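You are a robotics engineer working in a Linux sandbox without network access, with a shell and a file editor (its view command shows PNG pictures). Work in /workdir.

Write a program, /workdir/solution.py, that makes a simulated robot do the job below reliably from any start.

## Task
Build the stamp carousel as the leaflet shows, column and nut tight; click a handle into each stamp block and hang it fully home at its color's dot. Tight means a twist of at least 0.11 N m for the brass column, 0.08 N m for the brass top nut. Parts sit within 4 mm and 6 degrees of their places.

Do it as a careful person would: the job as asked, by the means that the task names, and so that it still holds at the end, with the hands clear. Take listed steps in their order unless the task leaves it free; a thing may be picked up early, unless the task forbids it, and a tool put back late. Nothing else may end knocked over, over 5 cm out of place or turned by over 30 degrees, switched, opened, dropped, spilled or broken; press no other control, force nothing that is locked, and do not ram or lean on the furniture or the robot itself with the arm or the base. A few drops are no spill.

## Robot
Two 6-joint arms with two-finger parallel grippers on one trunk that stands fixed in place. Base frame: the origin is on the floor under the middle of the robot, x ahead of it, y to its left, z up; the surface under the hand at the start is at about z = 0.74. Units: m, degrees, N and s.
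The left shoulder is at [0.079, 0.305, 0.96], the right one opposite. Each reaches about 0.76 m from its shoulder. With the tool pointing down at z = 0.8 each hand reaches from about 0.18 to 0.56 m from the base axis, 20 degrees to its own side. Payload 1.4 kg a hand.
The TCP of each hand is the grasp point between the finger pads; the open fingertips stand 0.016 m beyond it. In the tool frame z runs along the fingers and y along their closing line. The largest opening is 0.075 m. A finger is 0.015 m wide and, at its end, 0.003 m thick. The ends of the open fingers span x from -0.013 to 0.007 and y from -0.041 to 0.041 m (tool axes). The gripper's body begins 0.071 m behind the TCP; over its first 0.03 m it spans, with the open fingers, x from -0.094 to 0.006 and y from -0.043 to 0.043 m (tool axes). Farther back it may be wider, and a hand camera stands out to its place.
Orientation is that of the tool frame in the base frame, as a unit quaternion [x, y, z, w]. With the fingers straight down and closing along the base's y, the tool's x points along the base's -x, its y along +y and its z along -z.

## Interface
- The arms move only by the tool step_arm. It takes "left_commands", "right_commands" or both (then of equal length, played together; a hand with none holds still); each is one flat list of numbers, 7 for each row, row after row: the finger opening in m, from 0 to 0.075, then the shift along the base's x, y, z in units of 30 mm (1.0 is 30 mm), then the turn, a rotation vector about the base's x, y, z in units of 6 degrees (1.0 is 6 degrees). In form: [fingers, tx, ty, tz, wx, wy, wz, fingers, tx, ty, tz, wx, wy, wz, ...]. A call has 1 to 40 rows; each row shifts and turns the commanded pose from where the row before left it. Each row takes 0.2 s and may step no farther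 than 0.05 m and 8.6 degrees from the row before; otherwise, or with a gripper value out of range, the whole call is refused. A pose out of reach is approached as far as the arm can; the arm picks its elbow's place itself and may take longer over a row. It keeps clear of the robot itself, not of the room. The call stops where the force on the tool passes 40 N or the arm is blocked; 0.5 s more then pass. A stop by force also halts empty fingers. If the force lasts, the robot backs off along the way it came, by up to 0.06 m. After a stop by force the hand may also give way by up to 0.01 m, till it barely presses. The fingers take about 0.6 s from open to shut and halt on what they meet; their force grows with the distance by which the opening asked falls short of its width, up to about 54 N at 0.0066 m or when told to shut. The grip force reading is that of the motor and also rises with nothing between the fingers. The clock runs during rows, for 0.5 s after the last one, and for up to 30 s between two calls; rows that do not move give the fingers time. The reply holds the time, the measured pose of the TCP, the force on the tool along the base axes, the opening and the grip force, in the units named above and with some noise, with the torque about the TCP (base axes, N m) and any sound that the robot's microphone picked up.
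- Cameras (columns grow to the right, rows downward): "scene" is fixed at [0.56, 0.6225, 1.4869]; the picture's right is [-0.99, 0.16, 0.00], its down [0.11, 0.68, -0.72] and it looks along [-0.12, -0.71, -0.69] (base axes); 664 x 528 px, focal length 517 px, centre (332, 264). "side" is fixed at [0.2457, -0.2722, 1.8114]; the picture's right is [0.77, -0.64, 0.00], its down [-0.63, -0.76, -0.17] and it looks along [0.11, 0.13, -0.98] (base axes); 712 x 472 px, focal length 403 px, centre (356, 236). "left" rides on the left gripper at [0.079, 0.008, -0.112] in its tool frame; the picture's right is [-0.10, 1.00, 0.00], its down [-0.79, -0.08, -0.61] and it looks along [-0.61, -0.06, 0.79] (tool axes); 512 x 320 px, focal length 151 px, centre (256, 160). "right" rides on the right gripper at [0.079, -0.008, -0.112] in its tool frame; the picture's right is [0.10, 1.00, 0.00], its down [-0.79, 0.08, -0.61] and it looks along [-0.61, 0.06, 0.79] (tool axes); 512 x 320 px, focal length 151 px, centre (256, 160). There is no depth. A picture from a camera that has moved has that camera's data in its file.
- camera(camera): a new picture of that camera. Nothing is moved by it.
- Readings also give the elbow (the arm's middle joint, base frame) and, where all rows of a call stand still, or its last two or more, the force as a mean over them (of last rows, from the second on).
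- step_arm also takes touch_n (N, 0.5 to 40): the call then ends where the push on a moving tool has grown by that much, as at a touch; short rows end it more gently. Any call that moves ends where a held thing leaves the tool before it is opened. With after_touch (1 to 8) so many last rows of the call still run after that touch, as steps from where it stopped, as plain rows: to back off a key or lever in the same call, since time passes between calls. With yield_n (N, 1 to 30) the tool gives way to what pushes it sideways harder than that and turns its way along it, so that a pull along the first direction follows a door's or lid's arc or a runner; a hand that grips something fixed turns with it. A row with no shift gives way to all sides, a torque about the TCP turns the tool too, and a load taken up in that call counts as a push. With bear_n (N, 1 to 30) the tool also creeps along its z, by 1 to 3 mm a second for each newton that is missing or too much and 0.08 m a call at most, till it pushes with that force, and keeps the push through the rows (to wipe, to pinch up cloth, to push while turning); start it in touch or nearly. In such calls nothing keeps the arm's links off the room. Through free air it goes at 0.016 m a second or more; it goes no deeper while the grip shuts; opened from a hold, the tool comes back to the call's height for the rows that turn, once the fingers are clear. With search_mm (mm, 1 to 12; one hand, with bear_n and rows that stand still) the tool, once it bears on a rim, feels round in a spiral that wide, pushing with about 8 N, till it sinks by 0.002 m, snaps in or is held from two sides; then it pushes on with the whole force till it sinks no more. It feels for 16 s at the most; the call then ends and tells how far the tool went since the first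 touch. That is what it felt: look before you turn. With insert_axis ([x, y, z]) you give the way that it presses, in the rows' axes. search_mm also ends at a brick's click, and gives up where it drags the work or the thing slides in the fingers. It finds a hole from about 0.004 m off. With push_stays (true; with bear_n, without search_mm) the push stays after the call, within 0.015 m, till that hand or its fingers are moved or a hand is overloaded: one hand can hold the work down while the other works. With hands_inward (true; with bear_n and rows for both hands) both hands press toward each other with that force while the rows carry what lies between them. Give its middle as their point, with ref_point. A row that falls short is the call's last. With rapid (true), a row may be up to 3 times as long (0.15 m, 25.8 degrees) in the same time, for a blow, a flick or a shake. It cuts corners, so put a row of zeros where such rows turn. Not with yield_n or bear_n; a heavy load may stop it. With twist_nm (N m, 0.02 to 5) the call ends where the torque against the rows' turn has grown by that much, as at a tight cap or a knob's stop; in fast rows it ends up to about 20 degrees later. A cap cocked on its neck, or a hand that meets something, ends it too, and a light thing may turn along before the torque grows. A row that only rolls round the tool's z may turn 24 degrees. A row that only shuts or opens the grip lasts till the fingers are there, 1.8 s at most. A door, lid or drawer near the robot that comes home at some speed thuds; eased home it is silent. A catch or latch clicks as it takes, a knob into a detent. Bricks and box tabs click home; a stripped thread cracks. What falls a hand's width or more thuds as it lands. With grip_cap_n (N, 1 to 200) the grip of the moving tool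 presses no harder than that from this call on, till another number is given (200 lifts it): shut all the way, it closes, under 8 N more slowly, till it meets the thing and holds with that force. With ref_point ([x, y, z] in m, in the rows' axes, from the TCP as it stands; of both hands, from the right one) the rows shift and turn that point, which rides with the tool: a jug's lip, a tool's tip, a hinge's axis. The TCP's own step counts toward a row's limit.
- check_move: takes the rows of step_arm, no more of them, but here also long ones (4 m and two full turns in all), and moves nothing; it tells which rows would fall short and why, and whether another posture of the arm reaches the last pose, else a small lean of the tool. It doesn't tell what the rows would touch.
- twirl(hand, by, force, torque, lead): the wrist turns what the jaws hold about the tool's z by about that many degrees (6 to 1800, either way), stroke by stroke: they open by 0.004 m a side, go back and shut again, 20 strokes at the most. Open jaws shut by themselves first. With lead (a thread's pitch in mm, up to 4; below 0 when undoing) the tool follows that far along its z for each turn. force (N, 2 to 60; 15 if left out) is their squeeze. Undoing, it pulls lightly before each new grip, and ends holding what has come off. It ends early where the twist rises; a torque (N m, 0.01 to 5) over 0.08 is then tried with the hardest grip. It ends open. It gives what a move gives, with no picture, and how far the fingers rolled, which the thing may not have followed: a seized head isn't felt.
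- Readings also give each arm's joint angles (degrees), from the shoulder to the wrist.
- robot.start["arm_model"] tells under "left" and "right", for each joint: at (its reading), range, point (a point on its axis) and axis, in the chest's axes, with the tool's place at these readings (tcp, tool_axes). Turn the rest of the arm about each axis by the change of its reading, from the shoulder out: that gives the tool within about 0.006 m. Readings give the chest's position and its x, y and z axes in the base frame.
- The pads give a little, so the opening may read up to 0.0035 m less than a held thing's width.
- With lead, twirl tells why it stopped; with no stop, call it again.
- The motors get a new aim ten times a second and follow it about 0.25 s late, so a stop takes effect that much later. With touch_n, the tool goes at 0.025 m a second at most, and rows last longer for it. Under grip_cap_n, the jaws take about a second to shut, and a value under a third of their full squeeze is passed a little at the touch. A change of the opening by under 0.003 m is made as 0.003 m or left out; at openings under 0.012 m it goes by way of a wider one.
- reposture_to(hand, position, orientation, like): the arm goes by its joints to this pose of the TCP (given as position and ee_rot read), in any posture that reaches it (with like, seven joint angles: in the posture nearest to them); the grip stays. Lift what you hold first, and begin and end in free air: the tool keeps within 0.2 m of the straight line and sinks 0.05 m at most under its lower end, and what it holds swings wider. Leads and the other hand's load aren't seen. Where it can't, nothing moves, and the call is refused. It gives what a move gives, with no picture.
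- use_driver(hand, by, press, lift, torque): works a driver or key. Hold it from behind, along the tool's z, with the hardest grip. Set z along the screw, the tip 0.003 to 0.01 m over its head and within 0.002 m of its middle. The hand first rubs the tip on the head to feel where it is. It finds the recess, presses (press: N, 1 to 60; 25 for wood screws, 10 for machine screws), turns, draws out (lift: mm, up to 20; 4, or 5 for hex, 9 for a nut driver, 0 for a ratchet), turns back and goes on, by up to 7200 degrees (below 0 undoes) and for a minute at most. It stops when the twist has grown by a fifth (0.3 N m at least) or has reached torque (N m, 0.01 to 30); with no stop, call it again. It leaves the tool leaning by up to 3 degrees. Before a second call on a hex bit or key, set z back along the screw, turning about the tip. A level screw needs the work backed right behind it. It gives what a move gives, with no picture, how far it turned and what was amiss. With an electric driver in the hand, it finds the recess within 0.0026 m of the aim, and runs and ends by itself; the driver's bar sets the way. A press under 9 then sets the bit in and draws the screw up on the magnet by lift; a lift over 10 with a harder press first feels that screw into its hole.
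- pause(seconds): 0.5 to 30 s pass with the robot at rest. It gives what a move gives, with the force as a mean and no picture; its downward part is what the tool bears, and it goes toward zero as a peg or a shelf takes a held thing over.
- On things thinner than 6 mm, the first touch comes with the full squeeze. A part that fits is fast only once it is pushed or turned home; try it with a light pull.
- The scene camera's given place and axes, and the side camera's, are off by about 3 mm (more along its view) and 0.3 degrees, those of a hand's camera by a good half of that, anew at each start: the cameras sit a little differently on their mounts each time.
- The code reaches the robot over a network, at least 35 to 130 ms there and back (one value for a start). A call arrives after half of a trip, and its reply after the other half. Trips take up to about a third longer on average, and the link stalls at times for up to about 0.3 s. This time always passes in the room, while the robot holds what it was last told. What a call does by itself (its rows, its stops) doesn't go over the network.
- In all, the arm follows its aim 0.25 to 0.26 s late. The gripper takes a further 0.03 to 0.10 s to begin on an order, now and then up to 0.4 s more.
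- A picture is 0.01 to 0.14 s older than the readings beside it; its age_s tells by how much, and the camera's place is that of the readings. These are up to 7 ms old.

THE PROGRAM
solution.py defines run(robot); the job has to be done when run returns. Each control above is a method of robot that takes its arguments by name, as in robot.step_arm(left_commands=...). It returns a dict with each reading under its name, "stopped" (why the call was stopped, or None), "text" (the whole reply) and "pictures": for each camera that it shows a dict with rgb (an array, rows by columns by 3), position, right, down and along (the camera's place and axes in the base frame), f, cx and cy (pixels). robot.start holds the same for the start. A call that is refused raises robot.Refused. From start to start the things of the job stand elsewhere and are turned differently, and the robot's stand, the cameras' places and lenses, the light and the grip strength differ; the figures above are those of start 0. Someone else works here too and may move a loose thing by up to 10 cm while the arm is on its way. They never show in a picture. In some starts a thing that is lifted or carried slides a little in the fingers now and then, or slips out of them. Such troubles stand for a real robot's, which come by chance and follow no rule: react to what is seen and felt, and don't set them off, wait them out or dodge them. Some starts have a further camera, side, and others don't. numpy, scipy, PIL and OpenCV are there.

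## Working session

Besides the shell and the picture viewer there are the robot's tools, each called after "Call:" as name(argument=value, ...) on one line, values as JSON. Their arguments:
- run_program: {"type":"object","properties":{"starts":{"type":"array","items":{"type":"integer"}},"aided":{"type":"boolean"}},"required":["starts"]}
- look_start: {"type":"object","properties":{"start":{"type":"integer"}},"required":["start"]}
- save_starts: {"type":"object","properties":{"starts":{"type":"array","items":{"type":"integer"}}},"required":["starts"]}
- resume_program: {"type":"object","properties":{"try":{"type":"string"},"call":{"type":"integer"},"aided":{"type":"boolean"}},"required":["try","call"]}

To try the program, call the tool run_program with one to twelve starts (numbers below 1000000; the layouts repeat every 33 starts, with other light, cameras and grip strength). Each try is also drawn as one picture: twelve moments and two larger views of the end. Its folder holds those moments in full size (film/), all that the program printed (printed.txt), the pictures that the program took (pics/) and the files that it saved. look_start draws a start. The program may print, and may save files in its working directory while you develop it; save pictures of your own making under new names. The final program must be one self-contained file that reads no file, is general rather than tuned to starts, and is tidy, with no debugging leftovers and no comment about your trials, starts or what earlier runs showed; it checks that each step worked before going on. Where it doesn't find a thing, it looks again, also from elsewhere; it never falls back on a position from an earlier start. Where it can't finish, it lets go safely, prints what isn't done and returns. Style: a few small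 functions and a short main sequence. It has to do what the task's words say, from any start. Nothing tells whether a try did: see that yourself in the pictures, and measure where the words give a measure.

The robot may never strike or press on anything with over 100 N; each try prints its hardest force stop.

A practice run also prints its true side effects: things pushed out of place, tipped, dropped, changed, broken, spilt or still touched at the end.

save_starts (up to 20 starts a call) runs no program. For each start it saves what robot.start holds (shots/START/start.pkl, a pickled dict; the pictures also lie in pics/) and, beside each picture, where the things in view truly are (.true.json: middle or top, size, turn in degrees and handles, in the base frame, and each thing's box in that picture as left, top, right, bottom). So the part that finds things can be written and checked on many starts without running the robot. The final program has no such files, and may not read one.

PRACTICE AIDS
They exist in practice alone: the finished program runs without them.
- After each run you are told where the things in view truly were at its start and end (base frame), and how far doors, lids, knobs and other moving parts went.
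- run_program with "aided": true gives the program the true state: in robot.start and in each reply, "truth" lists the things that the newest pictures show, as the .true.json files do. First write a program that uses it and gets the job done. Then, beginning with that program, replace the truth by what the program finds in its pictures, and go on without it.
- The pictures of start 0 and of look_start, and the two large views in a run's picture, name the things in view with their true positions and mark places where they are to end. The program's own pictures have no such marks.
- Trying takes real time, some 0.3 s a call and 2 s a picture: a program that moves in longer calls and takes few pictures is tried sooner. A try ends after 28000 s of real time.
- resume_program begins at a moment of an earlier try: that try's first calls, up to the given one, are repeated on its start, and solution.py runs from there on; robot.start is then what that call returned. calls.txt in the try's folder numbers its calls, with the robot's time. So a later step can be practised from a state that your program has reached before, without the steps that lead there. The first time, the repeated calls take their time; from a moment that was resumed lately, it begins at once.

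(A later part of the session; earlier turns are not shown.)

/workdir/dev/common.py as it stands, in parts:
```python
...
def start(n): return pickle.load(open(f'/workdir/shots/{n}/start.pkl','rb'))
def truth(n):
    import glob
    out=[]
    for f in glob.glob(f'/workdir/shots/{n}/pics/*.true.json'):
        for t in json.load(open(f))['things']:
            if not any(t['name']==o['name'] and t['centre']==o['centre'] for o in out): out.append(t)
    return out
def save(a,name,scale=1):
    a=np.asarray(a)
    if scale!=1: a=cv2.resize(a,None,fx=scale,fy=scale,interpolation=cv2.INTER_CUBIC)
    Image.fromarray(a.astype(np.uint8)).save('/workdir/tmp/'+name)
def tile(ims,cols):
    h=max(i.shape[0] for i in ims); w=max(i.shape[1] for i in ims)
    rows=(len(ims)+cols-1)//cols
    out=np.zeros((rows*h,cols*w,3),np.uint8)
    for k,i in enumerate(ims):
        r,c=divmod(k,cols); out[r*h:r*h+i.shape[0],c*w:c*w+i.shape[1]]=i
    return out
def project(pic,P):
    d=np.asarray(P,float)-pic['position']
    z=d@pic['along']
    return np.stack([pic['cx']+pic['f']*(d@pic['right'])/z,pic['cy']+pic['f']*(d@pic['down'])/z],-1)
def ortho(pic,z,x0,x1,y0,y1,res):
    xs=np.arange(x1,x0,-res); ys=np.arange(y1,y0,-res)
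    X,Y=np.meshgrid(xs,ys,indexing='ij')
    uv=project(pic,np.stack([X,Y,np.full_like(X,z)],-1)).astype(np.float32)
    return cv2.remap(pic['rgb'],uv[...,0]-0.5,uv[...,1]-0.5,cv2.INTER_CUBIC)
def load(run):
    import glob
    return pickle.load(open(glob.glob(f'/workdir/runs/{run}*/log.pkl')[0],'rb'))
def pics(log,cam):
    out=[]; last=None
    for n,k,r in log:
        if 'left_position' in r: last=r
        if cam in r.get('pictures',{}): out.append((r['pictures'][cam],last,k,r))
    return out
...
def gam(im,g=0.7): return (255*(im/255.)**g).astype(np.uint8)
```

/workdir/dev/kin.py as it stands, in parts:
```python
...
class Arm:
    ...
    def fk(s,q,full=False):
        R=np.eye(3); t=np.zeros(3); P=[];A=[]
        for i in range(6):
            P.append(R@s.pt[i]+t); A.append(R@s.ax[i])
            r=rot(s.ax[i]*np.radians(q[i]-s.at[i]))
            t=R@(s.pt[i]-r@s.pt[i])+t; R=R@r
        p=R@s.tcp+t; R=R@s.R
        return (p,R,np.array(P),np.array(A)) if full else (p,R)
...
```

```bash
cd /workdir/dev; export OMP_NUM_THREADS=1 OPENBLAS_NUM_THREADS=1; cat > fit1.py <<'E'
from reg import *
np.set_printoptions(precision=2,suppress=True,linewidth=190)
out=pickle.load(open('../tmp/reg.pkl','rb'))
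def rvec(R): return Rot.from_matrix(R).as_rotvec()
def feats(a,q):
    p,R,P,A=a.fk(q,True); g=np.array([0,0,-9.8])
    # crude masses: link2, link3, wrist, hand
    ms=[(1.3,(P[1]+P[2])/2,1),(1.0,(P[2]+P[3])/2,2),(0.45,P[4],3),(0.4,P[5],4),(0.7,p+R@[-0.035,0,-0.1],5)]
    tau=np.array([sum(m*np.cross(c-P[j],g)@A[j] for m,c,k in ms if k>=j) for j in range(6)])
    return p,R,P,A,tau
for n in (1,3,5,6):
  s=start(n)
  for h in ('right','left'):
    a=Arm(s['arm_model'][h],np.array(s['chest position'])); O=[o for o in out[n,h] if o['c']>0.8]
    res=[]
    for level in (0,1,2,3):
      Js=[];ys=[];Ws=[]
      for o in O:
        p,R,P,A,tau=feats(a,o['q']); c=o['p']['position']
        Jq=np.r_[np.cross(A,c-P).T,A.T]
        mount=np.r_[np.c_[R,np.zeros((3,3))],np.c_[np.zeros((3,3)),R]]
        w=c-[0.4,0,0.74]; mp=np.array([[1,0,0,0,0,0],[0,1,0,0,0,0],[-w[1],w[0],0,0,0,1],[*w,0,0,0]]).T
        cols=[Jq,mount,mp]; sg=[0.04]*6+[0.002]*3+[0.003]*3+[0.006,0.006,0.006,0.006]
        if level>=1: cols.append(Jq*tau); sg+=[0.002,0.002,0.002,0.01,0.01,0.01]
        if level>=2: cols.append(Jq*np.tanh(tau/0.03)); sg+=[0.005]*6
        if level>=3: cols.append(np.r_[np.c_[np.eye(3),-np.cross(np.eye(3),w)*-1],np.c_[np.zeros((3,3)),np.eye(3)]]); sg+=[0.003]*3+[0.005]*3
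        Js.append(np.hstack(cols)); ys.append(o['x']); Ws.append(np.linalg.inv(np.linalg.inv(o['H']+np.diag([1e3]*3+[1e2]*3))+np.diag([0.0007]*3+[0.002]*3)**2))
      H=sum(J.T@W@J for J,W in zip(Js,Ws))+np.diag(1/np.array(sg)**2); th=np.linalg.solve(H,sum(J.T@W@y for J,W,y in zip(Js,Ws,ys)))
      r=np.array([y-J@th for J,y in zip(Js,ys)]); d=np.array([o['tcp']-o['p']['position'] for o in O])
      print(n,h,level,'rms',(r[:,:3]+np.cross(r[:,3:],d)).std(0)*1000,np.degrees(r[:,3:]).std(0),*(('off',np.degrees(th[:6]),'mount',th[6:9]*1000,'map',th[12:16]*1000) if level==1 else ()),*(('\n      flex',np.degrees(th[16:22]),'play',np.degrees(th[22:28])) if level==2 else ()))
E
python3 fit1.py
cat > fr.py <<'E'
from reg import *
np.set_printoptions(precision=2,suppress=True,linewidth=190)
L=load('004_start3'); s=L[0][2]; h='right'; a=Arm(s['arm_model'][h],np.array(s['chest position'])); prev=None
def ik(p,R,q):
    for _ in range(5):
        b,B,P,A=a.fk(q,True); q=q+np.degrees(np.linalg.solve(np.r_[np.cross(A,b-P).T,A.T],np.r_[p-b,Rot.from_matrix(R@B.T).as_rotvec()]))
    return q
for n,k,r in L[1:95]:
    if n not in('step_arm','pause') or (n=='step_arm' and 'right_commands' not in k): continue
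    q=np.array(r[h+'_joint angles'])[[0,1,3,4,5,6]]; qc=ik(*k['cmd'][h],q)
    if prev is not None: print(n[:4],len(k.get('right_commands',[]))//7,'dcmd',qc-prev[0],'dq',q-prev[1],'err',q-qc)
    prev=qc,q
E
python3 fr.py
```

```text
1 right 0 rms [0.37 1.16 0.73] [0.18 0.11 0.14]
1 right 1 rms [0.34 1.13 0.76] [0.17 0.14 0.14] off [ 0.39 -0.88  0.82 -1.35  1.66  0.72] mount [0.01 0.44 0.75] map [-6.1   1.94 -2.34 -1.76]
1 right 2 rms [0.31 1.14 0.75] [0.15 0.13 0.14] 
      flex [ 0.    0.05 -0.09  0.33 -0.13 -0.02] play [ 0.   -0.01  0.01  0.12  0.12  0.08]
1 right 3 rms [0.32 1.13 0.65] [0.11 0.11 0.13]
1 left 0 rms [1.11 4.02 2.05] [0.44 0.47 0.19]
1 left 1 rms [0.9  4.06 1.91] [0.43 0.38 0.18] off [ 1.05 -1.04  0.6   0.54  2.76 -0.77] mount [-0.66 -1.69 -1.64] map [ 2.77 -0.42 -1.1  -3.27]
1 left 2 rms [0.87 4.07 1.92] [0.43 0.37 0.18] 
      flex [ 0.    0.07  0.01  0.42  1.09 -0.08] play [ 0.   -0.02  0.01  0.12  0.   -0.08]
1 left 3 rms [1.05 4.08 2.5 ] [0.3  0.43 0.18]
3 right 0 rms [0.48 1.02 1.12] [0.32 0.12 0.15]
3 right 1 rms [0.41 1.04 1.01] [0.32 0.11 0.15] off [ 0.43 -1.1   1.51  0.34  1.69 -1.57] mount [ 1.74 -1.69 -4.29] map [ 4.74 -0.26  1.68 -3.71]
3 right 2 rms [0.41 1.06 1.02] [0.31 0.12 0.15] 
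      flex [ 0.    0.07 -0.17  0.55 -0.41 -0.02] play [ 0.   -0.02  0.02  0.03  0.12  0.07]
3 right 3 rms [0.43 1.04 1.29] [0.18 0.08 0.14]
3 left 0 rms [0.8  2.01 2.16] [0.31 0.24 0.17]
3 left 1 rms [0.66 2.13 2.38] [0.3  0.31 0.16] off [ 0.52 -1.44  0.97 -1.18  1.49 -0.68] mount [ 0.29  0.18 -1.41] map [-0.79 -4.07  1.42 -9.01]
3 left 2 rms [0.61 2.17 2.38] [0.3  0.3  0.15] 
      flex [ 0.    0.08 -0.05  0.32  0.97 -0.03] play [ 0.   -0.02  0.01  0.14  0.03 -0.11]
3 left 3 rms [0.59 2.21 2.  ] [0.2  0.24 0.14]
5 right 0 rms [0.72 1.17 0.74] [0.3  0.16 0.16]
5 right 1 rms [0.54 1.08 0.67] [0.3  0.1  0.17] off [ 0.3  -1.23  1.63 -0.38  0.63  3.63] mount [ 0.99 -0.81 -0.33] map [  7.35   9.32  -0.85 -13.82]
5 right 2 rms [0.5  1.07 0.67] [0.29 0.11 0.16] 
      flex [ 0.    0.06 -0.16  0.44 -0.27 -0.02] play [ 0.   -0.02  0.03  0.11  0.14  0.07]
5 right 3 rms [0.64 1.08 1.03] [0.2  0.12 0.16]
5 left 0 rms [1.04 0.96 1.02] [0.28 0.27 0.17]
5 left 1 rms [0.88 0.95 1.11] [0.26 0.21 0.17] off [ 0.75 -1.57  1.17  1.13  3.35 -3.58] mount [-1.87 -0.34  1.41] map [ 12.58   4.79  -5.7  -13.87]
5 left 2 rms [0.82 0.94 1.11] [0.26 0.21 0.17] 
      flex [ 0.    0.08 -0.01  0.32  1.07 -0.04] play [ 0.   -0.02  0.02  0.16  0.02 -0.03]
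5 left 3 rms [0.83 0.96 1.39] [0.16 0.22 0.16]
6 right 0 rms [1.4  1.37 1.08] [0.37 0.21 0.17]
6 right 1 rms [1.32 1.39 1.06] [0.37 0.16 0.17] off [ 0.18 -0.66  1.65  2.81  1.03 -0.71] mount [0.25 0.3  0.42] map [15.54  0.55  4.54 -4.62]
6 right 2 rms [1.3  1.39 1.05] [0.36 0.17 0.16] 
      flex [ 0.    0.03 -0.15  0.48 -0.51  0.  ] play [ 0.   -0.01  0.03  0.03  0.11  0.07]
6 right 3 rms [1.35 1.33 1.19] [0.24 0.2  0.16]
6 left 0 rms [3.14 2.75 1.07] [0.68 0.56 0.36]
6 left 1 rms [3.32 2.77 1.12] [0.68 0.65 0.35] off [ 0.11 -1.48  0.53 -3.06  0.5  -0.26] mount [ 1.57 -0.09  0.3 ] map [-12.54   1.19   3.32  -7.41]
6 left 2 rms [3.34 2.77 1.11] [0.67 0.65 0.35] 
      flex [ 0.    0.08 -0.05  0.28  0.76 -0.04] play [ 0.   -0.02  0.01  0.11  0.02 -0.05]
6 left 3 rms [3.27 2.71 1.18] [0.62 0.58 0.35]
step 8 dcmd [ 17.08  48.52 -32.17 -16.34   0.     2.08] dq [ 17.2  47.5 -30.6 -17.   -0.4   3. ] err [-0.28 -0.69  1.02 -0.73 -0.5   0.33]
step 4 dcmd [-1.08 -0.39 -0.6   0.99 -0.   -1.08] dq [-0.6  0.  -0.8  1.   0.1 -1.2] err [ 0.2  -0.3   0.82 -0.72 -0.4   0.21]
paus 0 dcmd [0. 0. 0. 0. 0. 0.] dq [0. 0. 0. 0. 0. 0.] err [ 0.2  -0.3   0.82 -0.72 -0.4   0.21]
step 4 dcmd [-0.09 -0.24  0.45 -0.21 -0.   -0.09] dq [ 0.   0.   0.   0.   0.  -0.1] err [ 0.29 -0.06  0.37 -0.51 -0.4   0.2 ]
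step 1 dcmd [ 0.07 -0.09  0.64 -0.55  0.    0.07] dq [ 0.   0.   0.3 -0.3  0.   0. ] err [ 0.22  0.03  0.03 -0.26 -0.4   0.12]
step 1 dcmd [-0.22  0.63 -0.48 -0.14 -0.   -0.22] dq [-0.2  0.   0.  -0.1  0.  -0.2] err [ 0.23 -0.59  0.51 -0.22 -0.4   0.14]
step 4 dcmd [ 0.2   0.17 -1.66  1.49  0.    0.2 ] dq [ 0.1  0.2 -1.4  1.1  0.   0. ] err [ 0.13 -0.56  0.77 -0.6  -0.4  -0.06]
step 1 dcmd [ 0.04 -0.74  1.2  -0.46  0.    0.04] dq [-0.1 -0.1  0.4 -0.2  0.   0. ] err [-0.01  0.08 -0.04 -0.34 -0.4  -0.1 ]
step 1 dcmd [ 0.08  0.33  0.7  -1.03  0.    0.08] dq [ 0.1  0.1  0.8 -0.8  0.   0. ] err [ 0.01 -0.15  0.06 -0.11 -0.4  -0.18]
paus 0 dcmd [0. 0. 0. 0. 0. 0.] dq [0. 0. 0. 0. 0. 0.] err [ 0.01 -0.15  0.06 -0.11 -0.4  -0.18]
step 4 dcmd [-0.89 -1.34  1.07  0.27 -0.   -0.89] dq [-0.7 -0.4  1.1  0.1  0.1 -0.6] err [ 0.21  0.79  0.09 -0.28 -0.3   0.11]
step 1 dcmd [ 0.    0.17 -0.03 -0.14  0.    0.  ] dq [ 0.   0.   0.  -0.1  0.   0. ] err [ 0.2   0.62  0.12 -0.24 -0.3   0.11]
step 1 dcmd [ 0.77  0.81  0.44 -1.25  0.    0.77] dq [ 0.3  0.1  0.1 -1.1  0.   0.1] err [-0.26 -0.09 -0.22 -0.09 -0.3  -0.56]
step 1 dcmd [-1.4  -0.48  0.46  0.01 -0.   -1.4 ] dq [-0.8 -0.1  0.6  0.   0.  -0.7] err [ 0.34  0.29 -0.08 -0.11 -0.3   0.14]
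step 4 dcmd [ 0.1   0.49 -0.07 -0.42  0.    0.1 ] dq [ 0.   0.1  0.  -0.4  0.   0.1] err [ 0.24 -0.1  -0.01 -0.09 -0.3   0.14]
step 4 dcmd [ 0.23 -0.28  0.37 -0.09  0.    0.23] dq [ 0.   0.   0.3 -0.2  0.   0. ] err [ 0.01  0.18 -0.08 -0.2  -0.3  -0.08]
paus 0 dcmd [0. 0. 0. 0. 0. 0.] dq [0. 0. 0. 0. 0. 0.] err [ 0.01  0.18 -0.08 -0.2  -0.3  -0.08]
step 1 dcmd [ 1.9  -1.47 -0.74  2.21  0.    1.9 ] dq [ 1.6 -0.7  0.   1.6 -0.1  1.4] err [-0.28  0.95  0.66 -0.81 -0.4  -0.58]
step 1 dcmd [-0.35  0.11 -0.14  0.03 -0.   -0.35] dq [-0.1  0.  -0.1  0.1  0.   0. ] err [-0.03  0.84  0.7  -0.74 -0.4  -0.23]
step 1 dcmd [-0.22  0.34 -0.42  0.08 -0.   -0.22] dq [-0.1  0.  -0.3  0.1  0.   0. ] err [ 0.09  0.5   0.82 -0.72 -0.4  -0.01]
step 1 dcmd [-0.02 -0.33  0.87 -0.55 -0.   -0.02] dq [ 0.   0.   0.  -0.2  0.1  0. ] err [ 0.11  0.83 -0.06 -0.37 -0.3   0.02]
step 4 dcmd [-0.09 -1.47  2.42 -0.94 -0.   -0.09] dq [-0.1 -1.4  2.2 -0.5  0.  -0.1] err [ 0.1   0.9  -0.27  0.07 -0.3   0.01]
step 4 dcmd [-0.05 -0.06 -0.1   0.16 -0.   -0.05] dq [ 0.  -0.1  0.   0.   0.   0. ] err [ 0.15  0.86 -0.17 -0.09 -0.3   0.05]
paus 0 dcmd [0. 0. 0. 0. 0. 0.] dq [0. 0. 0. 0. 0. 0.] err [ 0.15  0.86 -0.17 -0.09 -0.3   0.05]
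step 4 dcmd [-0.1  -0.03  0.17 -0.14 -0.   -0.1 ] dq [-0.1 -0.1  0.2 -0.1  0.  -0.1] err [ 0.14  0.79 -0.14 -0.05 -0.3   0.05]
step 1 dcmd [-0.2   0.09  0.05 -0.14 -0.   -0.2 ] dq [-0.1  0.   0.2 -0.2  0.  -0.1] err [ 0.24  0.7   0.01 -0.11 -0.3   0.14]
step 1 dcmd [-0.47  1.22  1.16 -2.38 -0.   -0.47] dq [-0.5  0.1  0.9 -2.4  0.  -0.5] err [ 0.21 -0.42 -0.25 -0.13 -0.3   0.11]
step 1 dcmd [-1.35 -0.48 -0.43  0.9  -0.   -1.35] dq [-1.3  0.   0.   0.4  0.  -1.3] err [ 0.26  0.05  0.18 -0.63 -0.3   0.16]
step 4 dcmd [ 0.06 -0.21  0.34 -0.13  0.    0.06] dq [0.  0.  0.1 0.  0.  0. ] err [ 0.2   0.26 -0.06 -0.5  -0.3   0.11]
step 1 dcmd [ 0.34 -0.18  0.41 -0.23  0.    0.34] dq [0.2 0.  0.2 0.  0.  0.1] err [ 0.06  0.44 -0.27 -0.27 -0.3  -0.13]
paus 0 dcmd [ 0.  0. -0.  0.  0.  0.] dq [-0.1  0.   0.   0.   0.  -0.1] err [-0.04  0.44 -0.27 -0.27 -0.3  -0.23]
step 1 dcmd [-0.24  0.24 -0.58  0.34 -0.   -0.24] dq [-0.1  0.   0.   0.1  0.   0. ] err [ 0.1   0.2   0.32 -0.52 -0.3   0.  ]
step 1 dcmd [ 0.04  0.06  0.1  -0.16  0.    0.04] dq [0. 0. 0. 0. 0. 0.] err [ 0.06  0.14  0.21 -0.36 -0.3  -0.04]
step 1 dcmd [-0.12 -0.14  0.19 -0.04 -0.   -0.12] dq [0. 0. 0. 0. 0. 0.] err [ 0.17  0.29  0.03 -0.31 -0.3   0.08]
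step 1 dcmd [-0.12 -0.13  0.04  0.09 -0.   -0.12] dq [-0.1  0.   0.   0.   0.  -0.1] err [ 0.2   0.42 -0.01 -0.41 -0.3   0.1 ]
step 4 dcmd [ 0.05 -0.1   0.47 -0.37  0.    0.05] dq [ 0.   0.   0.2 -0.1  0.   0. ] err [ 0.15  0.52 -0.29 -0.13 -0.3   0.06]
step 8 dcmd [-13.95 -45.    25.86  19.14   0.     1.05] dq [-13.5 -45.3  26.   18.6   0.4   1.3] err [ 0.61  0.22 -0.15 -0.67  0.1   0.31]
```

```bash
cd /workdir/dev; python3 -c "
from reg import *
np.set_printoptions(precision=4,suppress=True,linewidth=190)
ims=[]
for n in range(8):
  s=start(n)
  for h in ('right','left'):
    p=s['pictures'][h]; R=Rot.from_quat(s[h+'_ee_rot']).as_matrix()
    if n<4: print(n,h,R.T@(p['position']-s[h+'_position']),R.T@p['along'],R.T@p['right'],p['f'])
for n in (1,3,5,6):
  L=load(f'004_start{n}')
  for h in ('right','left'):
    P=pics(L,h); a=np.array([p[0]['rgb'] for p in P]).astype(float)
    im=np.percentile(a,75,axis=0)[120:260,130:380]
    im=cv2.resize(gam(im,0.6),None,fx=2,fy=2,interpolation=cv2.INTER_CUBIC)
    p,r=P[3][:2]; R=Rot.from_quat(r[h+'_ee_rot']).as_matrix()
    for q in ([0,0,0],[0.007,.0375,.016],[-0.013,.0375,.016],[0.007,-.0375,.016],[-0.013,-.0375,.016],[0,.0375,0],[0,-.0375,0]):
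        u=(project(p,r[h+'_position']+R@q)-[130,120])*2-.5; cv2.circle(im,(int(round(u[0])),int(round(u[1]))),1,(255,0,0),-1)
    ims.append(im)
save(tile(ims,4),'a.png')
"
```

```text
0 right [ 0.0791 -0.0067 -0.1122] [-0.6097  0.0594  0.7904] [ 0.0964  0.9953 -0.0004] 150.6
0 left [ 0.079   0.0082 -0.1119] [-0.6091 -0.0601  0.7908] [-0.0989  0.9951 -0.0005] 150.6
1 right [ 0.0787 -0.0085 -0.1124] [-0.6077  0.0612  0.7918] [ 0.0986  0.9951 -0.0014] 150.6
1 left [ 0.0786  0.0073 -0.1116] [-0.6091 -0.0582  0.7909] [-0.0969  0.9954 -0.0013] 150.6
2 right [ 0.0791 -0.0087 -0.1122] [-0.6091  0.0601  0.7907] [ 0.0974  0.9952 -0.0006] 150.6
2 left [ 0.0791  0.0071 -0.1117] [-0.6101 -0.0601  0.79  ] [-0.0974  0.9953  0.0005] 150.6
3 right [ 0.0785 -0.007  -0.1122] [-0.6082  0.0603  0.7916] [0.099  0.9951 0.0004] 150.6
3 left [ 0.079   0.0085 -0.1119] [-0.6078 -0.0608  0.7917] [-0.0984  0.9951  0.0009] 150.6
```

View /workdir/tmp/a.png

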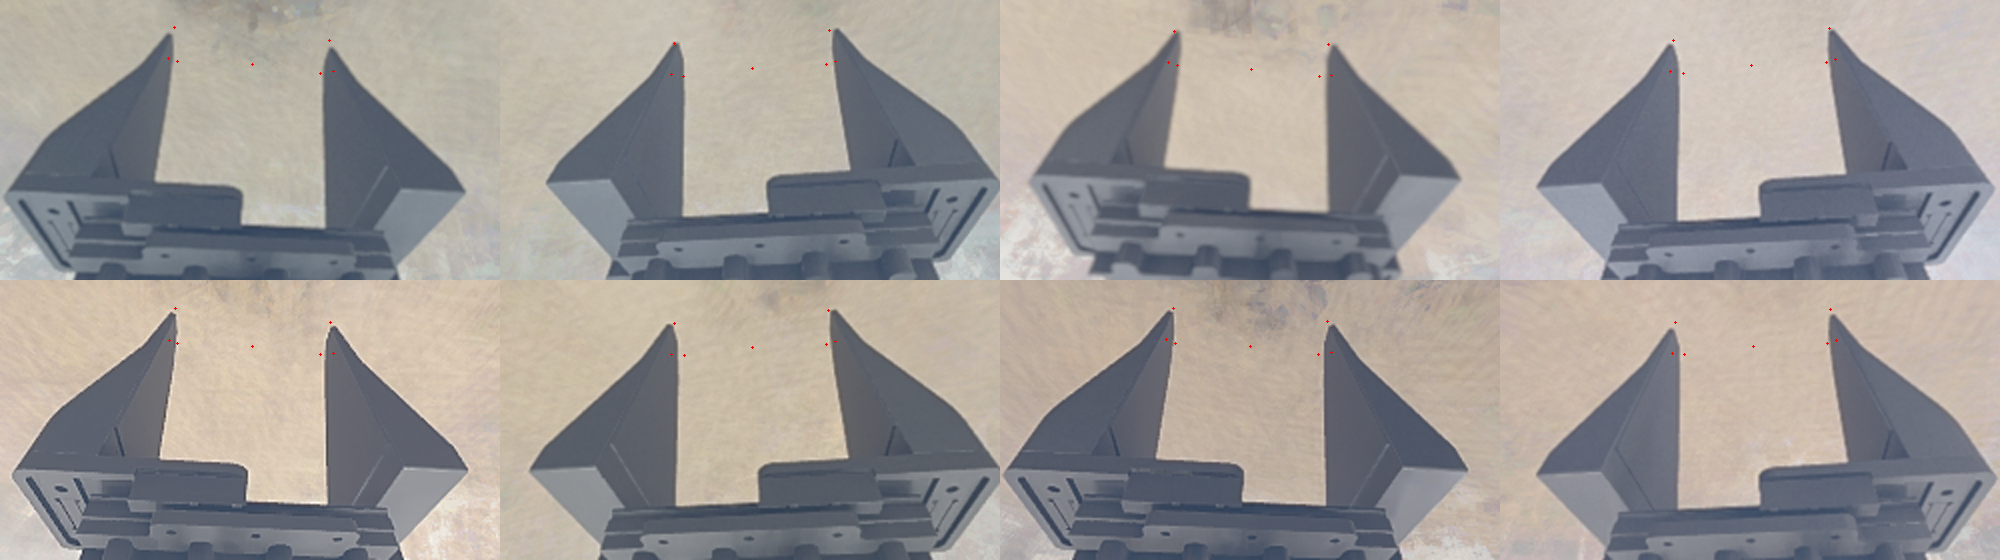

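```bash
cd /workdir/dev; export OMP_NUM_THREADS=1 OPENBLAS_NUM_THREADS=1; cat > fr2.py <<'E'
from reg import *
np.set_printoptions(precision=2,suppress=True,linewidth=190)
for n0 in (1,3,5,6):
 L=load(f'004_start{n0}'); s=L[0][2]
 for h in ('right','left'):
  a=Arm(s['arm_model'][h],np.array(s['chest position'])); rows=[]
  def ik(p,R,q):
    for _ in range(5):
        b,B,P,A=a.fk(q,True); q=q+np.degrees(np.linalg.solve(np.r_[np.cross(A,b-P).T,A.T],np.r_[p-b,Rot.from_matrix(R@B.T).as_rotvec()]))
    return q
  dif=[]
  for n,k,r in L[1:]:
    if n!='step_arm' or not (k.get('h')==h or h+'_commands' in k): continue
    q0=np.array(r[h+'_joint angles'])[[0,1,3,4,5,6]]; q=ik(np.array(r[h+'_position']),Rot.from_quat(r[h+'_ee_rot']).as_matrix(),q0); dif.append(q-q0); rows.append((q,ik(*k['cmd'][h],q),'h' in k))
  Q=np.array([r[0] for r in rows]); C=np.array([r[1] for r in rows]); big=np.array([r[2] for r in rows])[1:]; dq=np.diff(Q,axis=0); E=(Q-C)[1:]
  f=lambda m:np.array([np.median(E[m[:,j],j]) if m[:,j].any() else np.nan for j in range(6)])
  g=lambda m:np.array([np.std(E[m[:,j],j]) if m[:,j].any() else np.nan for j in range(6)])
  B=big[:,None]
  print(n0,h,'big band',f(B&(dq<-3))-f(B&(dq>3)),'sd',g(B&(dq>3)),'small band',f(~B&(dq<-.3))-f(~B&(dq>.3)),'mid',(f(B&(dq<-3))+f(B&(dq>3)))/2)
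print(np.mean(dif,0),np.std(dif,0))
E
python3 fr2.py 2>/dev/null
```

```text
1 right big band [0.19 1.39 1.01 0.49 0.49 0.79] sd [0.15 0.24 0.24 0.45 0.18 0.2 ] small band [0.56 1.51 0.8  0.49  nan 0.28] mid [-0.02 -0.22  0.26  0.01 -0.04 -0.01]
1 left big band [0.37 1.35 1.18 0.63 0.8  0.63] sd [0.12 0.24 0.25 0.4  0.21 0.21] small band [0.28 1.04 0.76 0.47  nan 0.39] mid [-0.01 -0.18  0.27 -0.12  0.02  0.16]
3 right big band [0.47 1.19 0.78 0.56 0.86 0.77] sd [0.09 0.22 0.34 0.31 0.21 0.17] small band [0.49 1.52 0.9  0.52  nan 0.31] mid [ 0.03 -0.05  0.15 -0.16 -0.03  0.02]
3 left big band [0.28 1.07 0.73 0.55 0.58 0.66] sd [0.1  0.21 0.27 0.2  0.17 0.1 ] small band [0.34 1.23 0.92 0.51  nan 0.61] mid [ 0.07 -0.06  0.03  0.08 -0.02  0.1 ]
5 right big band [0.37 1.27 0.9  0.39 0.76 0.54] sd [0.13 0.14 0.26 0.24 0.13 0.2 ] small band [0.59 1.54 0.85 0.27  nan 0.42] mid [-0.04  0.21 -0.11  0.06 -0.11  0.11]
5 left big band [0.3  1.26 0.95 0.64 0.76 0.6 ] sd [0.13 0.25 0.36 0.28 0.13 0.2 ] small band [0.52 1.38 0.76 0.31  nan 0.48] mid [-0.01 -0.13  0.16 -0.07  0.04  0.06]
6 right big band [0.38 1.31 0.95 0.43 0.84 0.75] sd [0.14 0.3  0.27 0.38 0.15 0.12] small band [0.38 1.37 0.84 0.45  nan 0.26] mid [ 0.02 -0.04  0.21 -0.05 -0.11 -0.04]
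6 left big band [0.41 1.37 1.02 0.65 0.74 0.57] sd [0.1  0.25 0.25 0.21 0.13 0.15] small band [0.57 1.26 0.45 0.23  nan 0.81] mid [-0.05 -0.15  0.29 -0.08  0.05  0.08]
[ 0.02  0.01  0.04 -0.04 -0.01  0.01] [0.04 0.06 0.09 0.07 0.05 0.07]
```

```bash
cd /workdir; mkdir -p src; cat > src/00_geometry.py <<'E'
"""Builds the stamp carousel with two arms.

The hands' true poses come from matching the table's wood grain in the hand cameras against the
scene camera.  Parts are found by colour and measured by fitting their turned outlines to edges.
"""
import cv2
import numpy as np
from scipy.spatial.transform import Rotation

TABLE = 0.74
UP = np.array([0.0, 0.0, 1.0])
DOWN = np.diag([-1.0, 1.0, -1.0])
OPEN = 0.075


class Trouble(Exception):
    """A step did not work out."""


# ---------------------------------------------------------------- geometry

def unit(v):
    return v / (np.linalg.norm(v, axis=-1, keepdims=True) + 1e-12)


def norm(v):
    return float(np.linalg.norm(v))


def turn(rotvec):
    return Rotation.from_rotvec(rotvec).as_matrix()


def rotvec(matrix):
    return Rotation.from_matrix(matrix).as_rotvec()


def level(degrees):
    """The horizontal unit vector with that bearing."""
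    return np.array([np.cos(np.radians(degrees)), np.sin(np.radians(degrees)), 0.0])


def bearing(v):
    return float(np.degrees(np.arctan2(v[1], v[0])))


def angle(a, b):
    return float(np.degrees(np.arccos(np.clip(unit(a) @ unit(b), -1, 1))))


def swing(a, b):
    """The shortest rotation that takes direction a to direction b."""
    return turn(unit(np.cross(a, b)) * np.radians(angle(a, b)))


def at_height(p, z):
    return np.array([p[0], p[1], z])


def attitude(yaw, lean=0.0, toward=0.0):
    """Tool axes: fingers down, turned by yaw, then leant so that they point toward a bearing."""
    return turn(np.radians(lean) * level(toward - 90)) @ turn(np.radians(yaw) * UP) @ DOWN


class View:
    """A picture with the pose of its camera."""

    def __init__(self, picture):
        self.rgb = np.ascontiguousarray(picture['rgb'])
        self.eye = np.array(picture['position'], float)
        axes = np.array([picture['right'], picture['down'], picture['along']], float).T
        self.axes = Rotation.from_matrix(axes).as_matrix()
        self.f = picture['f']
        self.centre = np.array([picture['cx'], picture['cy']]) - 0.5
        self.log = np.log(self.rgb.astype(np.float32) + 4)
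        self.hidden = np.zeros(self.rgb.shape[:2], np.float32)
        self.tint, self.wood = wood_pixels(self.log)

    def project(self, points):
        d = (points - self.eye) @ self.axes
        return self.centre + self.f * d[..., :2] / np.maximum(d[..., 2:], 1e-4)

    def rays(self, pixels):
        d = (np.asarray(pixels, float) - self.centre) / self.f
        return np.concatenate([d, np.ones_like(d[..., :1])], -1) @ self.axes.T

    def on_plane(self, pixels, z):
        return hit(self.eye, self.rays(pixels), z)


def hit(eye, rays, z=TABLE):
    return eye + rays * (z - eye[..., 2:]) / np.minimum(rays[..., 2:], -1e-6)


def lookup(image, pixels, outside=0.0):
    """Bilinear samples of an image at pixels given as (..., 2)."""
    uv = np.clip(pixels, -99, 9999).astype(np.float32).reshape(-1, pixels.shape[-2], 2)
    found = cv2.remap(image, uv, None, cv2.INTER_LINEAR, borderValue=[outside] * 4)
    return found.reshape(pixels.shape[:-1] + image.shape[2:])


def blur(image, sigma):
    return cv2.GaussianBlur(image, (0, 0), sigma)


def wood_pixels(log):
    """The table's tint (log red/green, log green/blue) and the mask of bare table."""
    tint = blur(log[..., :2] - log[..., 1:], 0.8)
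    likely = (tint[..., 0] > 0.04) & (tint[..., 0] < 0.32) & (tint[..., 1] > 0.08) & (tint[..., 1] < 0.5)
    middle = np.median(tint[likely], axis=0) if likely.any() else np.array([0.18, 0.25])
    near = np.all(np.abs(tint - middle) < [0.07, 0.13], axis=-1).astype(np.uint8)
    return middle, cv2.erode(cv2.medianBlur(near, 3), np.ones((5, 5))).astype(np.float32)

E
cat > src/10_calibration.py <<'E'

# ---------------------------------------------------------------- arm model and its calibration

JOINTS = [0, 1, 3, 4, 5, 6]
FLEX = np.radians([0.0, 0.06, 0.0, 0.4, 0.4, 0.0])      # sag per N m of gravity torque
FLEX_DOUBT = np.radians([0.001, 0.05, 0.1, 0.3, 0.6, 0.5])


class Chain:
    """Forward and inverse kinematics of one arm, in radians."""

    def __init__(self, model, chest):
        self.zero = np.radians(model['at'])[JOINTS]
        self.limits = np.radians(model['range'])[JOINTS].T
        self.points = np.array(model['point'])[JOINTS] + chest
        self.axes = unit(np.array(model['axis'])[JOINTS])
        self.tcp = np.array(model['tcp']) + chest
        self.tool = Rotation.from_matrix(np.array(model['tool_axes']).T).as_matrix()

    def frames(self, q):
        """The tool's place and axes, and a point on each joint's axis with its direction."""
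        R, t, points, axes = np.eye(3), np.zeros(3), [], []
        for point, axis, step in zip(self.points, self.axes, turn(self.axes * (q - self.zero)[:, None])):
            points.append(R @ point + t)
            axes.append(R @ axis)
            R = R @ step
            t = points[-1] - R @ point
        return R @ self.tcp + t, R @ self.tool, np.array(points), np.array(axes)

    def pose(self, q):
        return self.frames(q)[:2]

    def solve(self, p, R, q):
        """Joint angles near q that give the pose, or None."""
        for _ in range(25):
            at, B, points, axes = self.frames(q)
            miss = np.r_[p - at, 0.2 * rotvec(R @ B.T)]
            if norm(miss) < 2e-5:
                return q
            J = np.r_[np.cross(axes, at - points).T, 0.2 * axes.T]
            step = J.T @ np.linalg.solve(J @ J.T + 1e-5 * np.eye(6), miss)
            moved = np.clip(q + step * min(1.0, 0.6 / np.abs(step).max()), *(self.limits + [[-0.1], [0.1]]))
            if norm(moved - q) < 0.3 * norm(miss):
                break
            q = moved
        return None

    def load(self, q):
        """Rough gravity torque on each joint."""
        p, R, points, axes = self.frames(q)
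        centres = np.array([points[0], (points[1] + points[2]) / 2, (points[2] + points[3]) / 2,
                            points[4], points[5], p + R @ [-0.035, 0, -0.1]])
        weights = 9.8 * np.array([0, 1.3, 1.0, 0.45, 0.4, 0.7])
        levers = (weights[None, :, None] * (centres[None] - points[:, None]) * np.triu(np.ones((6, 6)))[..., None])
        return (np.cross(levers.sum(1), -UP) * axes).sum(1)


class Grain:
    """The table's wood grain as the scene camera shows it from above."""
    CELL = 0.002

    def __init__(self, view):
        self.eye = view.eye.copy()
        grid = self.grid([0.15, -0.95], [0.95, 0.85])
        self.corner = grid[0, 0, :2]
        self.layers = np.zeros(grid.shape[:2] + (4,), np.float32)
        self.given = view.eye.copy(), view.axes.copy()
        self.add(view)

    def add(self, view):
        """Fills in what the scene camera did not show so far."""
        grain, seen = self.stripes(view, self.grid([0.15, -0.95], [0.95, 0.85]))
        layers = np.dstack([grain, seen, *np.gradient(grain, self.CELL)])
        new = (cv2.erode(seen, np.ones((3, 3))) > 0) & (self.layers[..., 1] == 0)
        self.layers[new] = layers[new]

    @classmethod
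    def grid(cls, low, high):
        x, y = np.meshgrid(*[np.arange(a, b, cls.CELL) for a, b in zip(low, high)], indexing='ij')
        return np.dstack([x, y, np.full_like(x, TABLE)])

    @staticmethod
    def stripes(view, grid):
        both = lookup(np.dstack([view.log.mean(2), view.wood]), view.project(grid))
        seen = (both[..., 1] > 0.99).astype(np.float32)
        fine, coarse = [blur(both[..., 0] * seen, s) / (blur(seen, s) + 1e-4) for s in (1.0, 4.0)]
        grain = (fine - coarse) * seen
        return grain / (np.sqrt(blur(grain ** 2, 8) / (blur(seen, 8) + 1e-3)) + 0.005), seen

    def samples(self, view, count):
        """Rays to bare table near a hand camera, with the grain seen along them."""
        grid = self.grid(view.eye[:2] - 0.36, view.eye[:2] + 0.36)
        grain, seen = self.stripes(view, grid)
        rays = grid - view.eye
        reach = np.linalg.norm(rays, axis=-1)
        good = (cv2.erode(seen, np.ones((3, 3))) > 0) & (reach < 0.45) & (rays[..., 2] < -0.3 * reach)
        pick = np.random.default_rng(0).permutation(good.sum())[:count]
        return rays[good][pick], grain[good][pick], good.sum()

    def at(self, points, error):
        """Grain, validity and slope at table points, given the scene camera's error."""
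        seen = hit(self.eye, (points - self.eye - error[:3]) @ turn(error[3:]))
        return lookup(self.layers, ((seen[..., :2] - self.corner) / self.CELL)[..., ::-1])

    def match(self, eye, rays, grain, error):
        """Correlation, and normal equations for a shift and turn of the hand camera and of the scene camera."""
        points = hit(eye, rays)
        found = self.at(points, error)
        good = found[:, 1] > 0.99
        if good.sum() < 200:
            return 0.0, np.zeros((12, 12)), np.zeros(12)
        points, found, grain = points[good], found[good], grain[good]
        columns = []
        for origin, sign in ((eye, 1), (self.eye, -1)):
            d = points - origin
            slope = np.c_[found[:, 2:], -(found[:, 2:] * d[:, :2]).sum(1) / d[:, 2]] * sign
            columns += [slope, np.cross(d, slope)]
        J, miss = np.hstack(columns), grain - found[:, 0]
        weighted = J.T / (1 + (miss / 0.7) ** 2) / 6
        return np.corrcoef(grain, found[:, 0])[0, 1], weighted @ J, weighted @ miss

    def polish(self, eye, rays, grain, error, x, doubt, rounds):
        """Refines a shift and turn x of the camera whose inverse covariance is doubt."""
        for _ in range(rounds):
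            score, H, g = self.match(eye + x[:3], rays @ turn(x[3:]).T, grain, error)
            x = x + np.linalg.solve(H[:6, :6] + doubt, g[:6] - doubt @ x)
        return score, x

    def register(self, view, error, covariance):
        """The shift and turn of a hand's view that fits the grain best, or None."""
        rays, grain, _ = self.samples(view, 3000)
        if len(grain) < 600:
            return None
        doubt = np.linalg.inv(covariance)
        tries = 4000 if np.trace(covariance[3:, 3:]) > np.radians(1.0) ** 2 else 300
        guesses = np.random.default_rng(1).multivariate_normal(np.zeros(6), 1.5 * covariance, tries)
        guesses[0] = 0
        points = hit(view.eye + guesses[:, None, :3], rays[:400] @ turn(guesses[:, 3:]).transpose(0, 2, 1))
        order = np.argsort(-self.at(points, error)[..., 0] @ grain[:400])[:tries // 400 + 2]
        fits = [self.polish(view.eye, rays[:1200], grain[:1200], error, guesses[i], doubt, 5) for i in order]
        score, x = self.polish(view.eye, rays, grain, error, max(fits, key=lambda f: f[0])[1], doubt, 5)
        return x if score > 0.65 else None


class Calibration:
    """Kalman filter over the scene camera's error and each arm's offsets, sag and camera mount."""
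    STRAY = np.diag([0.0008] * 3 + [np.radians(0.2)] * 3) ** 2      # what the model leaves open in one pose

    def __init__(self, scene):
        self.grain = Grain(scene)
        arm = np.r_[np.zeros(6), FLEX, np.zeros(6)]
        doubt = np.r_[np.radians([0.7, 1.3, 1.5, 2.2, 2.2, 2.5]), FLEX_DOUBT, [0.0012] * 3, [0.003] * 3]
        self.state = np.r_[np.zeros(6), arm, arm]
        self.covariance = np.diag(np.r_[[0.004] * 3, [0.005] * 3, doubt, doubt] ** 2)
        self.slots = {'left': slice(6, 24), 'right': slice(24, 42)}

    def bend(self, arm, q):
        """How far the links lie from where the motors read."""
        values = self.state[self.slots[arm.name]]
        return values[:6] + values[6:12] * arm.chain.load(q)

    def place_scene(self, view):
        view.eye = view.eye + self.state[:3]
        view.axes = turn(self.state[3:6]) @ view.axes

    def predict(self, arm, view, mount):
        """Sets a hand's view to the modelled pose; returns that pose's derivative by the state."""
        slot = self.slots[arm.name]
        p, R, points, axes = arm.chain.frames(arm.q + self.bend(arm, arm.q))
        values = self.state[slot]
        view.eye, view.axes = p + R @ (mount[0] + values[12:15]), R @ turn(values[15:]) @ mount[1]
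        joints = np.r_[np.cross(axes, view.eye - points).T, axes.T]
        J = np.zeros((6, len(self.state)))
        J[:, slot] = np.c_[joints, joints * arm.chain.load(arm.q), np.kron(np.eye(2), R)]
        return J

    def place_hand(self, arm, view):
        """Gives a hand's view its true pose and learns from it; returns the tool's pose, or None."""
        p, R = arm.chain.pose(arm.q)
        mount = R.T @ (view.eye - p), R.T @ view.axes
        J = self.predict(arm, view, mount)
        x = self.grain.register(view, self.state[:6], self.spread(J))
        if x is None:
            return None
        view.eye, view.axes = view.eye + x[:3], turn(x[3:]) @ view.axes
        rays, grain, _ = self.grain.samples(view, 6000)
        _, H, g = self.grain.match(view.eye, rays, grain, self.state[:6])
        eye, axes, before, n = view.eye, view.axes, self.state.copy(), len(self.state)
        prior = np.linalg.inv(np.block([[self.covariance, np.zeros((n, 6))], [np.zeros((6, n)), self.STRAY]]))
        for _ in range(2):
            J = self.predict(arm, view, mount)
            off = np.r_[view.eye - eye, rotvec(view.axes @ axes.T)] - J @ (self.state - before)
            A = np.r_[np.c_[J, np.eye(6)], np.eye(6, n + 6)]
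            covariance = np.linalg.inv(A.T @ H @ A + prior)
            step = covariance @ A.T @ (g - H[:, :6] @ off)
            self.state = before + step[:n]
        self.covariance = covariance[:n, :n]
        self.predict(arm, view, mount)
        p, R = arm.chain.pose(arm.q + self.bend(arm, arm.q))
        shift, twist = step[n:n + 3], turn(step[n + 3:])
        p = view.eye + shift + twist @ (p - view.eye)
        view.eye, view.axes = view.eye + shift, twist @ view.axes
        return p, twist @ R

    def spread(self, J):
        """Covariance of a hand camera's pose against the grain map."""
        J = J.copy()
        J[:, :6] -= np.eye(6)
        J[:3, 3:6] -= np.cross(np.eye(3), [0.4, 0, TABLE] - self.grain.eye).T
        return J @ self.covariance @ J.T + 4 * self.STRAY

E
cat > dev/cal1.py <<'E'
import os,sys,time; os.environ['OMP_NUM_THREADS']='1'; os.environ['OPENBLAS_NUM_THREADS']='1'
from common import *
exec(open('../src/00_geometry.py').read()+open('../src/10_calibration.py').read())
cv2.setNumThreads(1)
np.set_printoptions(precision=2,suppress=True,linewidth=190)
class A: pass
for n in (1,3,5,6):
    L=load(f'004_start{n}'); s=L[0][2]; C=Calibration(View(pics(L,'scene')[1][0])); t=time.time()
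    data=[]
    for h in ('right','left'):
        a=A(); a.name=h; a.chain=Chain(s['arm_model'][h],np.array(s['chest position']))
        data.append([(a,h,p,r) for p,r,_,_ in pics(L,h)[1:]])
    E={'left':[],'right':[]}
    for pair in zip(*data):
      for a,h,p,r in pair:
        a.q=a.chain.solve(np.array(r[h+'_position']),Rotation.from_quat(r[h+'_ee_rot']).as_matrix(),np.radians(r[h+'_joint angles'])[JOINTS])
        p0,R0=a.chain.pose(a.q+C.bend(a,a.q)); o=C.place_hand(a,View(p))
        if o is None: print('fail',n,h); continue
        E[h].append(np.r_[(o[0]-p0)*1000,np.degrees(rotvec(o[1]@R0.T))])
    print(n,round(time.time()-t),'scene',C.state[:3]*1000,np.degrees(C.state[3:6]))
    for h in E:
        v=C.state[C.slots[h]]; e=np.array(E[h])
        print('  ',h,'early',np.sqrt((e[2:6]**2).mean(0)),'late',np.sqrt((e[10:]**2).mean(0)),'\n        off',np.degrees(v[:6]),'flex',np.degrees(v[6:12]),'mount',v[12:15]*1000,np.degrees(v[15:]))
E
cd dev; python3 cal1.py
```

```text
1 22 scene [-2.2 11.   5.4] [-0.26  0.17  0.68]
   left early [0.93 2.18 0.91 0.47 0.31 0.2 ] late [0.81 0.84 0.38 0.24 0.17 0.14] 
        off [ 0.13 -0.49  0.07  0.71  2.62 -0.97] flex [ 0.    0.05 -0.02  0.48  0.83 -0.03] mount [-0.29 -1.84 -1.85] [-0.11 -0.    0.09]
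   right early [1.67 1.62 0.67 0.24 0.18 0.19] late [0.57 0.28 0.36 0.09 0.1  0.13] 
        off [ 1.14 -0.61  0.4  -1.16  1.61  0.8 ] flex [ 0.    0.05 -0.07  0.41  0.47  0.07] mount [ 0.73  0.75 -0.97] [-0.09  0.06 -0.03]
3 15 scene [6.01 3.81 2.2 ] [-0.11  0.08 -0.49]
   left early [0.94 0.28 0.58 0.13 0.05 0.15] late [0.69 0.36 0.29 0.11 0.14 0.11] 
        off [ 1.09 -1.26  0.78 -1.23  1.43 -0.59] flex [ 0.    0.07 -0.02  0.39  0.97 -0.05] mount [-0.38  0.2  -0.52] [-0.21 -0.23 -0.01]
   right early [1.14 2.26 0.68 0.35 0.09 0.1 ] late [0.65 0.57 0.62 0.21 0.09 0.15] 
        off [ 0.08 -0.98  0.57  0.63  1.67 -1.57] flex [ 0.    0.07 -0.07  0.6   0.3   0.05] mount [ 1.48 -1.52 -3.34] [ 0.05 -0.03  0.05]
5 10 scene [-6.53 10.91  3.62] [-0.37  0.33  0.4 ]
   left early [0.77 0.58 0.9  0.1  0.05 0.17] late [0.67 0.61 0.34 0.13 0.13 0.13] 
        off [ 0.72 -0.02  0.07  1.19  3.31 -3.61] flex [ 0.    0.02 -0.01  0.36  0.96 -0.01] mount [-1.95  0.11  0.84] [0.06 0.05 0.01]
   right early [0.86 1.15 0.38 0.27 0.15 0.17] late [0.39 0.38 0.47 0.17 0.09 0.13] 
        off [ 0.67 -1.05  1.09 -0.31  0.68  3.71] flex [ 0.    0.07 -0.07  0.4   0.53  0.07] mount [ 0.92 -0.7  -0.82] [-0.03 -0.13  0.05]
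6 11 scene [7.46 5.78 4.26] [-0.01  0.08 -2.16]
   left early [1.32 1.81 2.09 0.11 0.67 0.59] late [0.69 0.44 0.45 0.08 0.13 0.13] 
        off [ 2.27 -2.56  1.41 -3.28  0.46 -0.07] flex [ 0.    0.11  0.02  0.18  0.96 -0.08] mount [ 1.14 -0.12  1.09] [-0.1   0.02  0.01]
   right early [0.38 4.94 1.38 0.55 0.07 0.21] late [0.45 0.77 0.46 0.23 0.1  0.17] 
        off [-1.89  0.39  0.26  3.02  1.05 -0.83] flex [ 0.    0.   -0.06  0.46  0.13  0.04] mount [0.02 0.28 0.54] [-0.02 -0.17 -0.02]
```

```bash
cd /workdir/dev; sed -e 's/for n in (1,3,5,6)/for n in (6,)/' -e "s/^        E\[h\].append(\(.*\))$/        E[h].append(\1); len(E[h])<9 and print(h,E[h][-1],C.state[:3]*1000,np.degrees(C.state[3:6]),np.degrees(np.sqrt(np.diag(C.covariance))[3:6]))/" cal1.py > cal2.py; python3 cal2.py; python3 -c "
from common import *
L=load('004_start6'); p=pics(L,'scene')[1][0]
im=ortho(p,0.761,0.15,0.9,-0.7,0.5,0.001)
for t in truth(6):
    c=t['centre']; cv2.circle(im,(int((0.5-c[1])*1000),int((0.9-c[0])*1000)),2,(0,255,255),-1)
save(im,'a.png')"
```

```text
right [-5.15 -2.42 -2.57 -0.58  1.9   1.24] [-0.77  0.01 -0.03] [ 0.02  0.05 -0.05] [0.26 0.27 0.27]
left [0. 0. 0. 0. 0. 0.] [-0.77  0.01 -0.03] [ 0.02  0.05 -0.05] [0.26 0.27 0.27]
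right [-2.63  3.79  3.65  0.43  0.76 -0.08] [-2.93  0.47 -1.34] [-0.    0.19 -0.22] [0.19 0.2  0.25]
left [-1.38 -5.26  9.77 -0.62 -2.49  0.07] [ 0.36  1.02 -0.14] [ 0.13  0.01 -0.36] [0.18 0.2  0.24]
right [-0.28 -8.46  2.73 -0.83  0.01 -0.36] [-2.04  0.67  0.39] [-0.04  0.19 -0.43] [0.17 0.18 0.24]
left [-1.16  3.33 -3.46 -0.02 -1.23 -1.09] [-0.34  1.14  1.09] [ 0.04  0.01 -0.73] [0.16 0.17 0.22]
right [ 0.67 -3.2   0.24 -0.38 -0.04 -0.08] [-0.87  1.15  1.89] [-0.02  0.04 -0.74] [0.15 0.17 0.22]
left [-0.07 -0.06 -0.79 -0.06 -0.1   0.26] [-0.96  1.62  2.4 ] [-0.01  0.03 -0.75] [0.15 0.17 0.22]
right [ 0.04 -3.58  0.32 -0.51 -0.13 -0.15] [-1.72  2.46  4.2 ] [-0.05  0.11 -0.84] [0.14 0.16 0.21]
left [ 1.94 -1.39  1.43 -0.07 -0.37 -0.37] [-1.2   2.59  4.39] [-0.03  0.07 -0.94] [0.14 0.16 0.2 ]
right [-0.2   1.68 -0.    0.35 -0.02 -0.13] [-1.05  3.27  4.38] [-0.04  0.11 -0.99] [0.13 0.15 0.2 ]
left [ 1.36 -0.19 -1.71  0.19 -0.34 -0.07] [-1.22  3.25  4.61] [-0.01  0.03 -1.07] [0.13 0.15 0.19]
right [ 0.09  2.17 -0.05  0.46 -0.15 -0.07] [-1.52  3.84  5.27] [-0.    0.07 -1.15] [0.12 0.15 0.18]
left [ 0.92 -4.82 -0.19 -0.22  0.1  -0.42] [0.55 5.   4.69] [-0.03  0.01 -1.41] [0.12 0.14 0.17]
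right [ 0.16  0.33  0.14  0.02 -0.16  0.04] [0.62 4.84 4.76] [-0.02  0.01 -1.41] [0.12 0.14 0.17]
left [-0.91 -1.65 -4.6   0.15 -0.02 -0.38] [2.43 4.83 3.86] [-0.06 -0.01 -1.55] [0.12 0.14 0.16]
6 9 scene [7.46 5.78 4.26] [-0.01  0.08 -2.16]
   left early [1.32 1.81 2.09 0.11 0.67 0.59] late [0.69 0.44 0.45 0.08 0.13 0.13] 
        off [ 2.27 -2.56  1.41 -3.28  0.46 -0.07] flex [ 0.    0.11  0.02  0.18  0.96 -0.08] mount [ 1.14 -0.12  1.09] [-0.1   0.02  0.01]
   right early [0.38 4.94 1.38 0.55 0.07 0.21] late [0.45 0.77 0.46 0.23 0.1  0.17] 
        off [-1.89  0.39  0.26  3.02  1.05 -0.83] flex [ 0.    0.   -0.06  0.46  0.13  0.04] mount [0.02 0.28 0.54] [-0.02 -0.17 -0.02]
```

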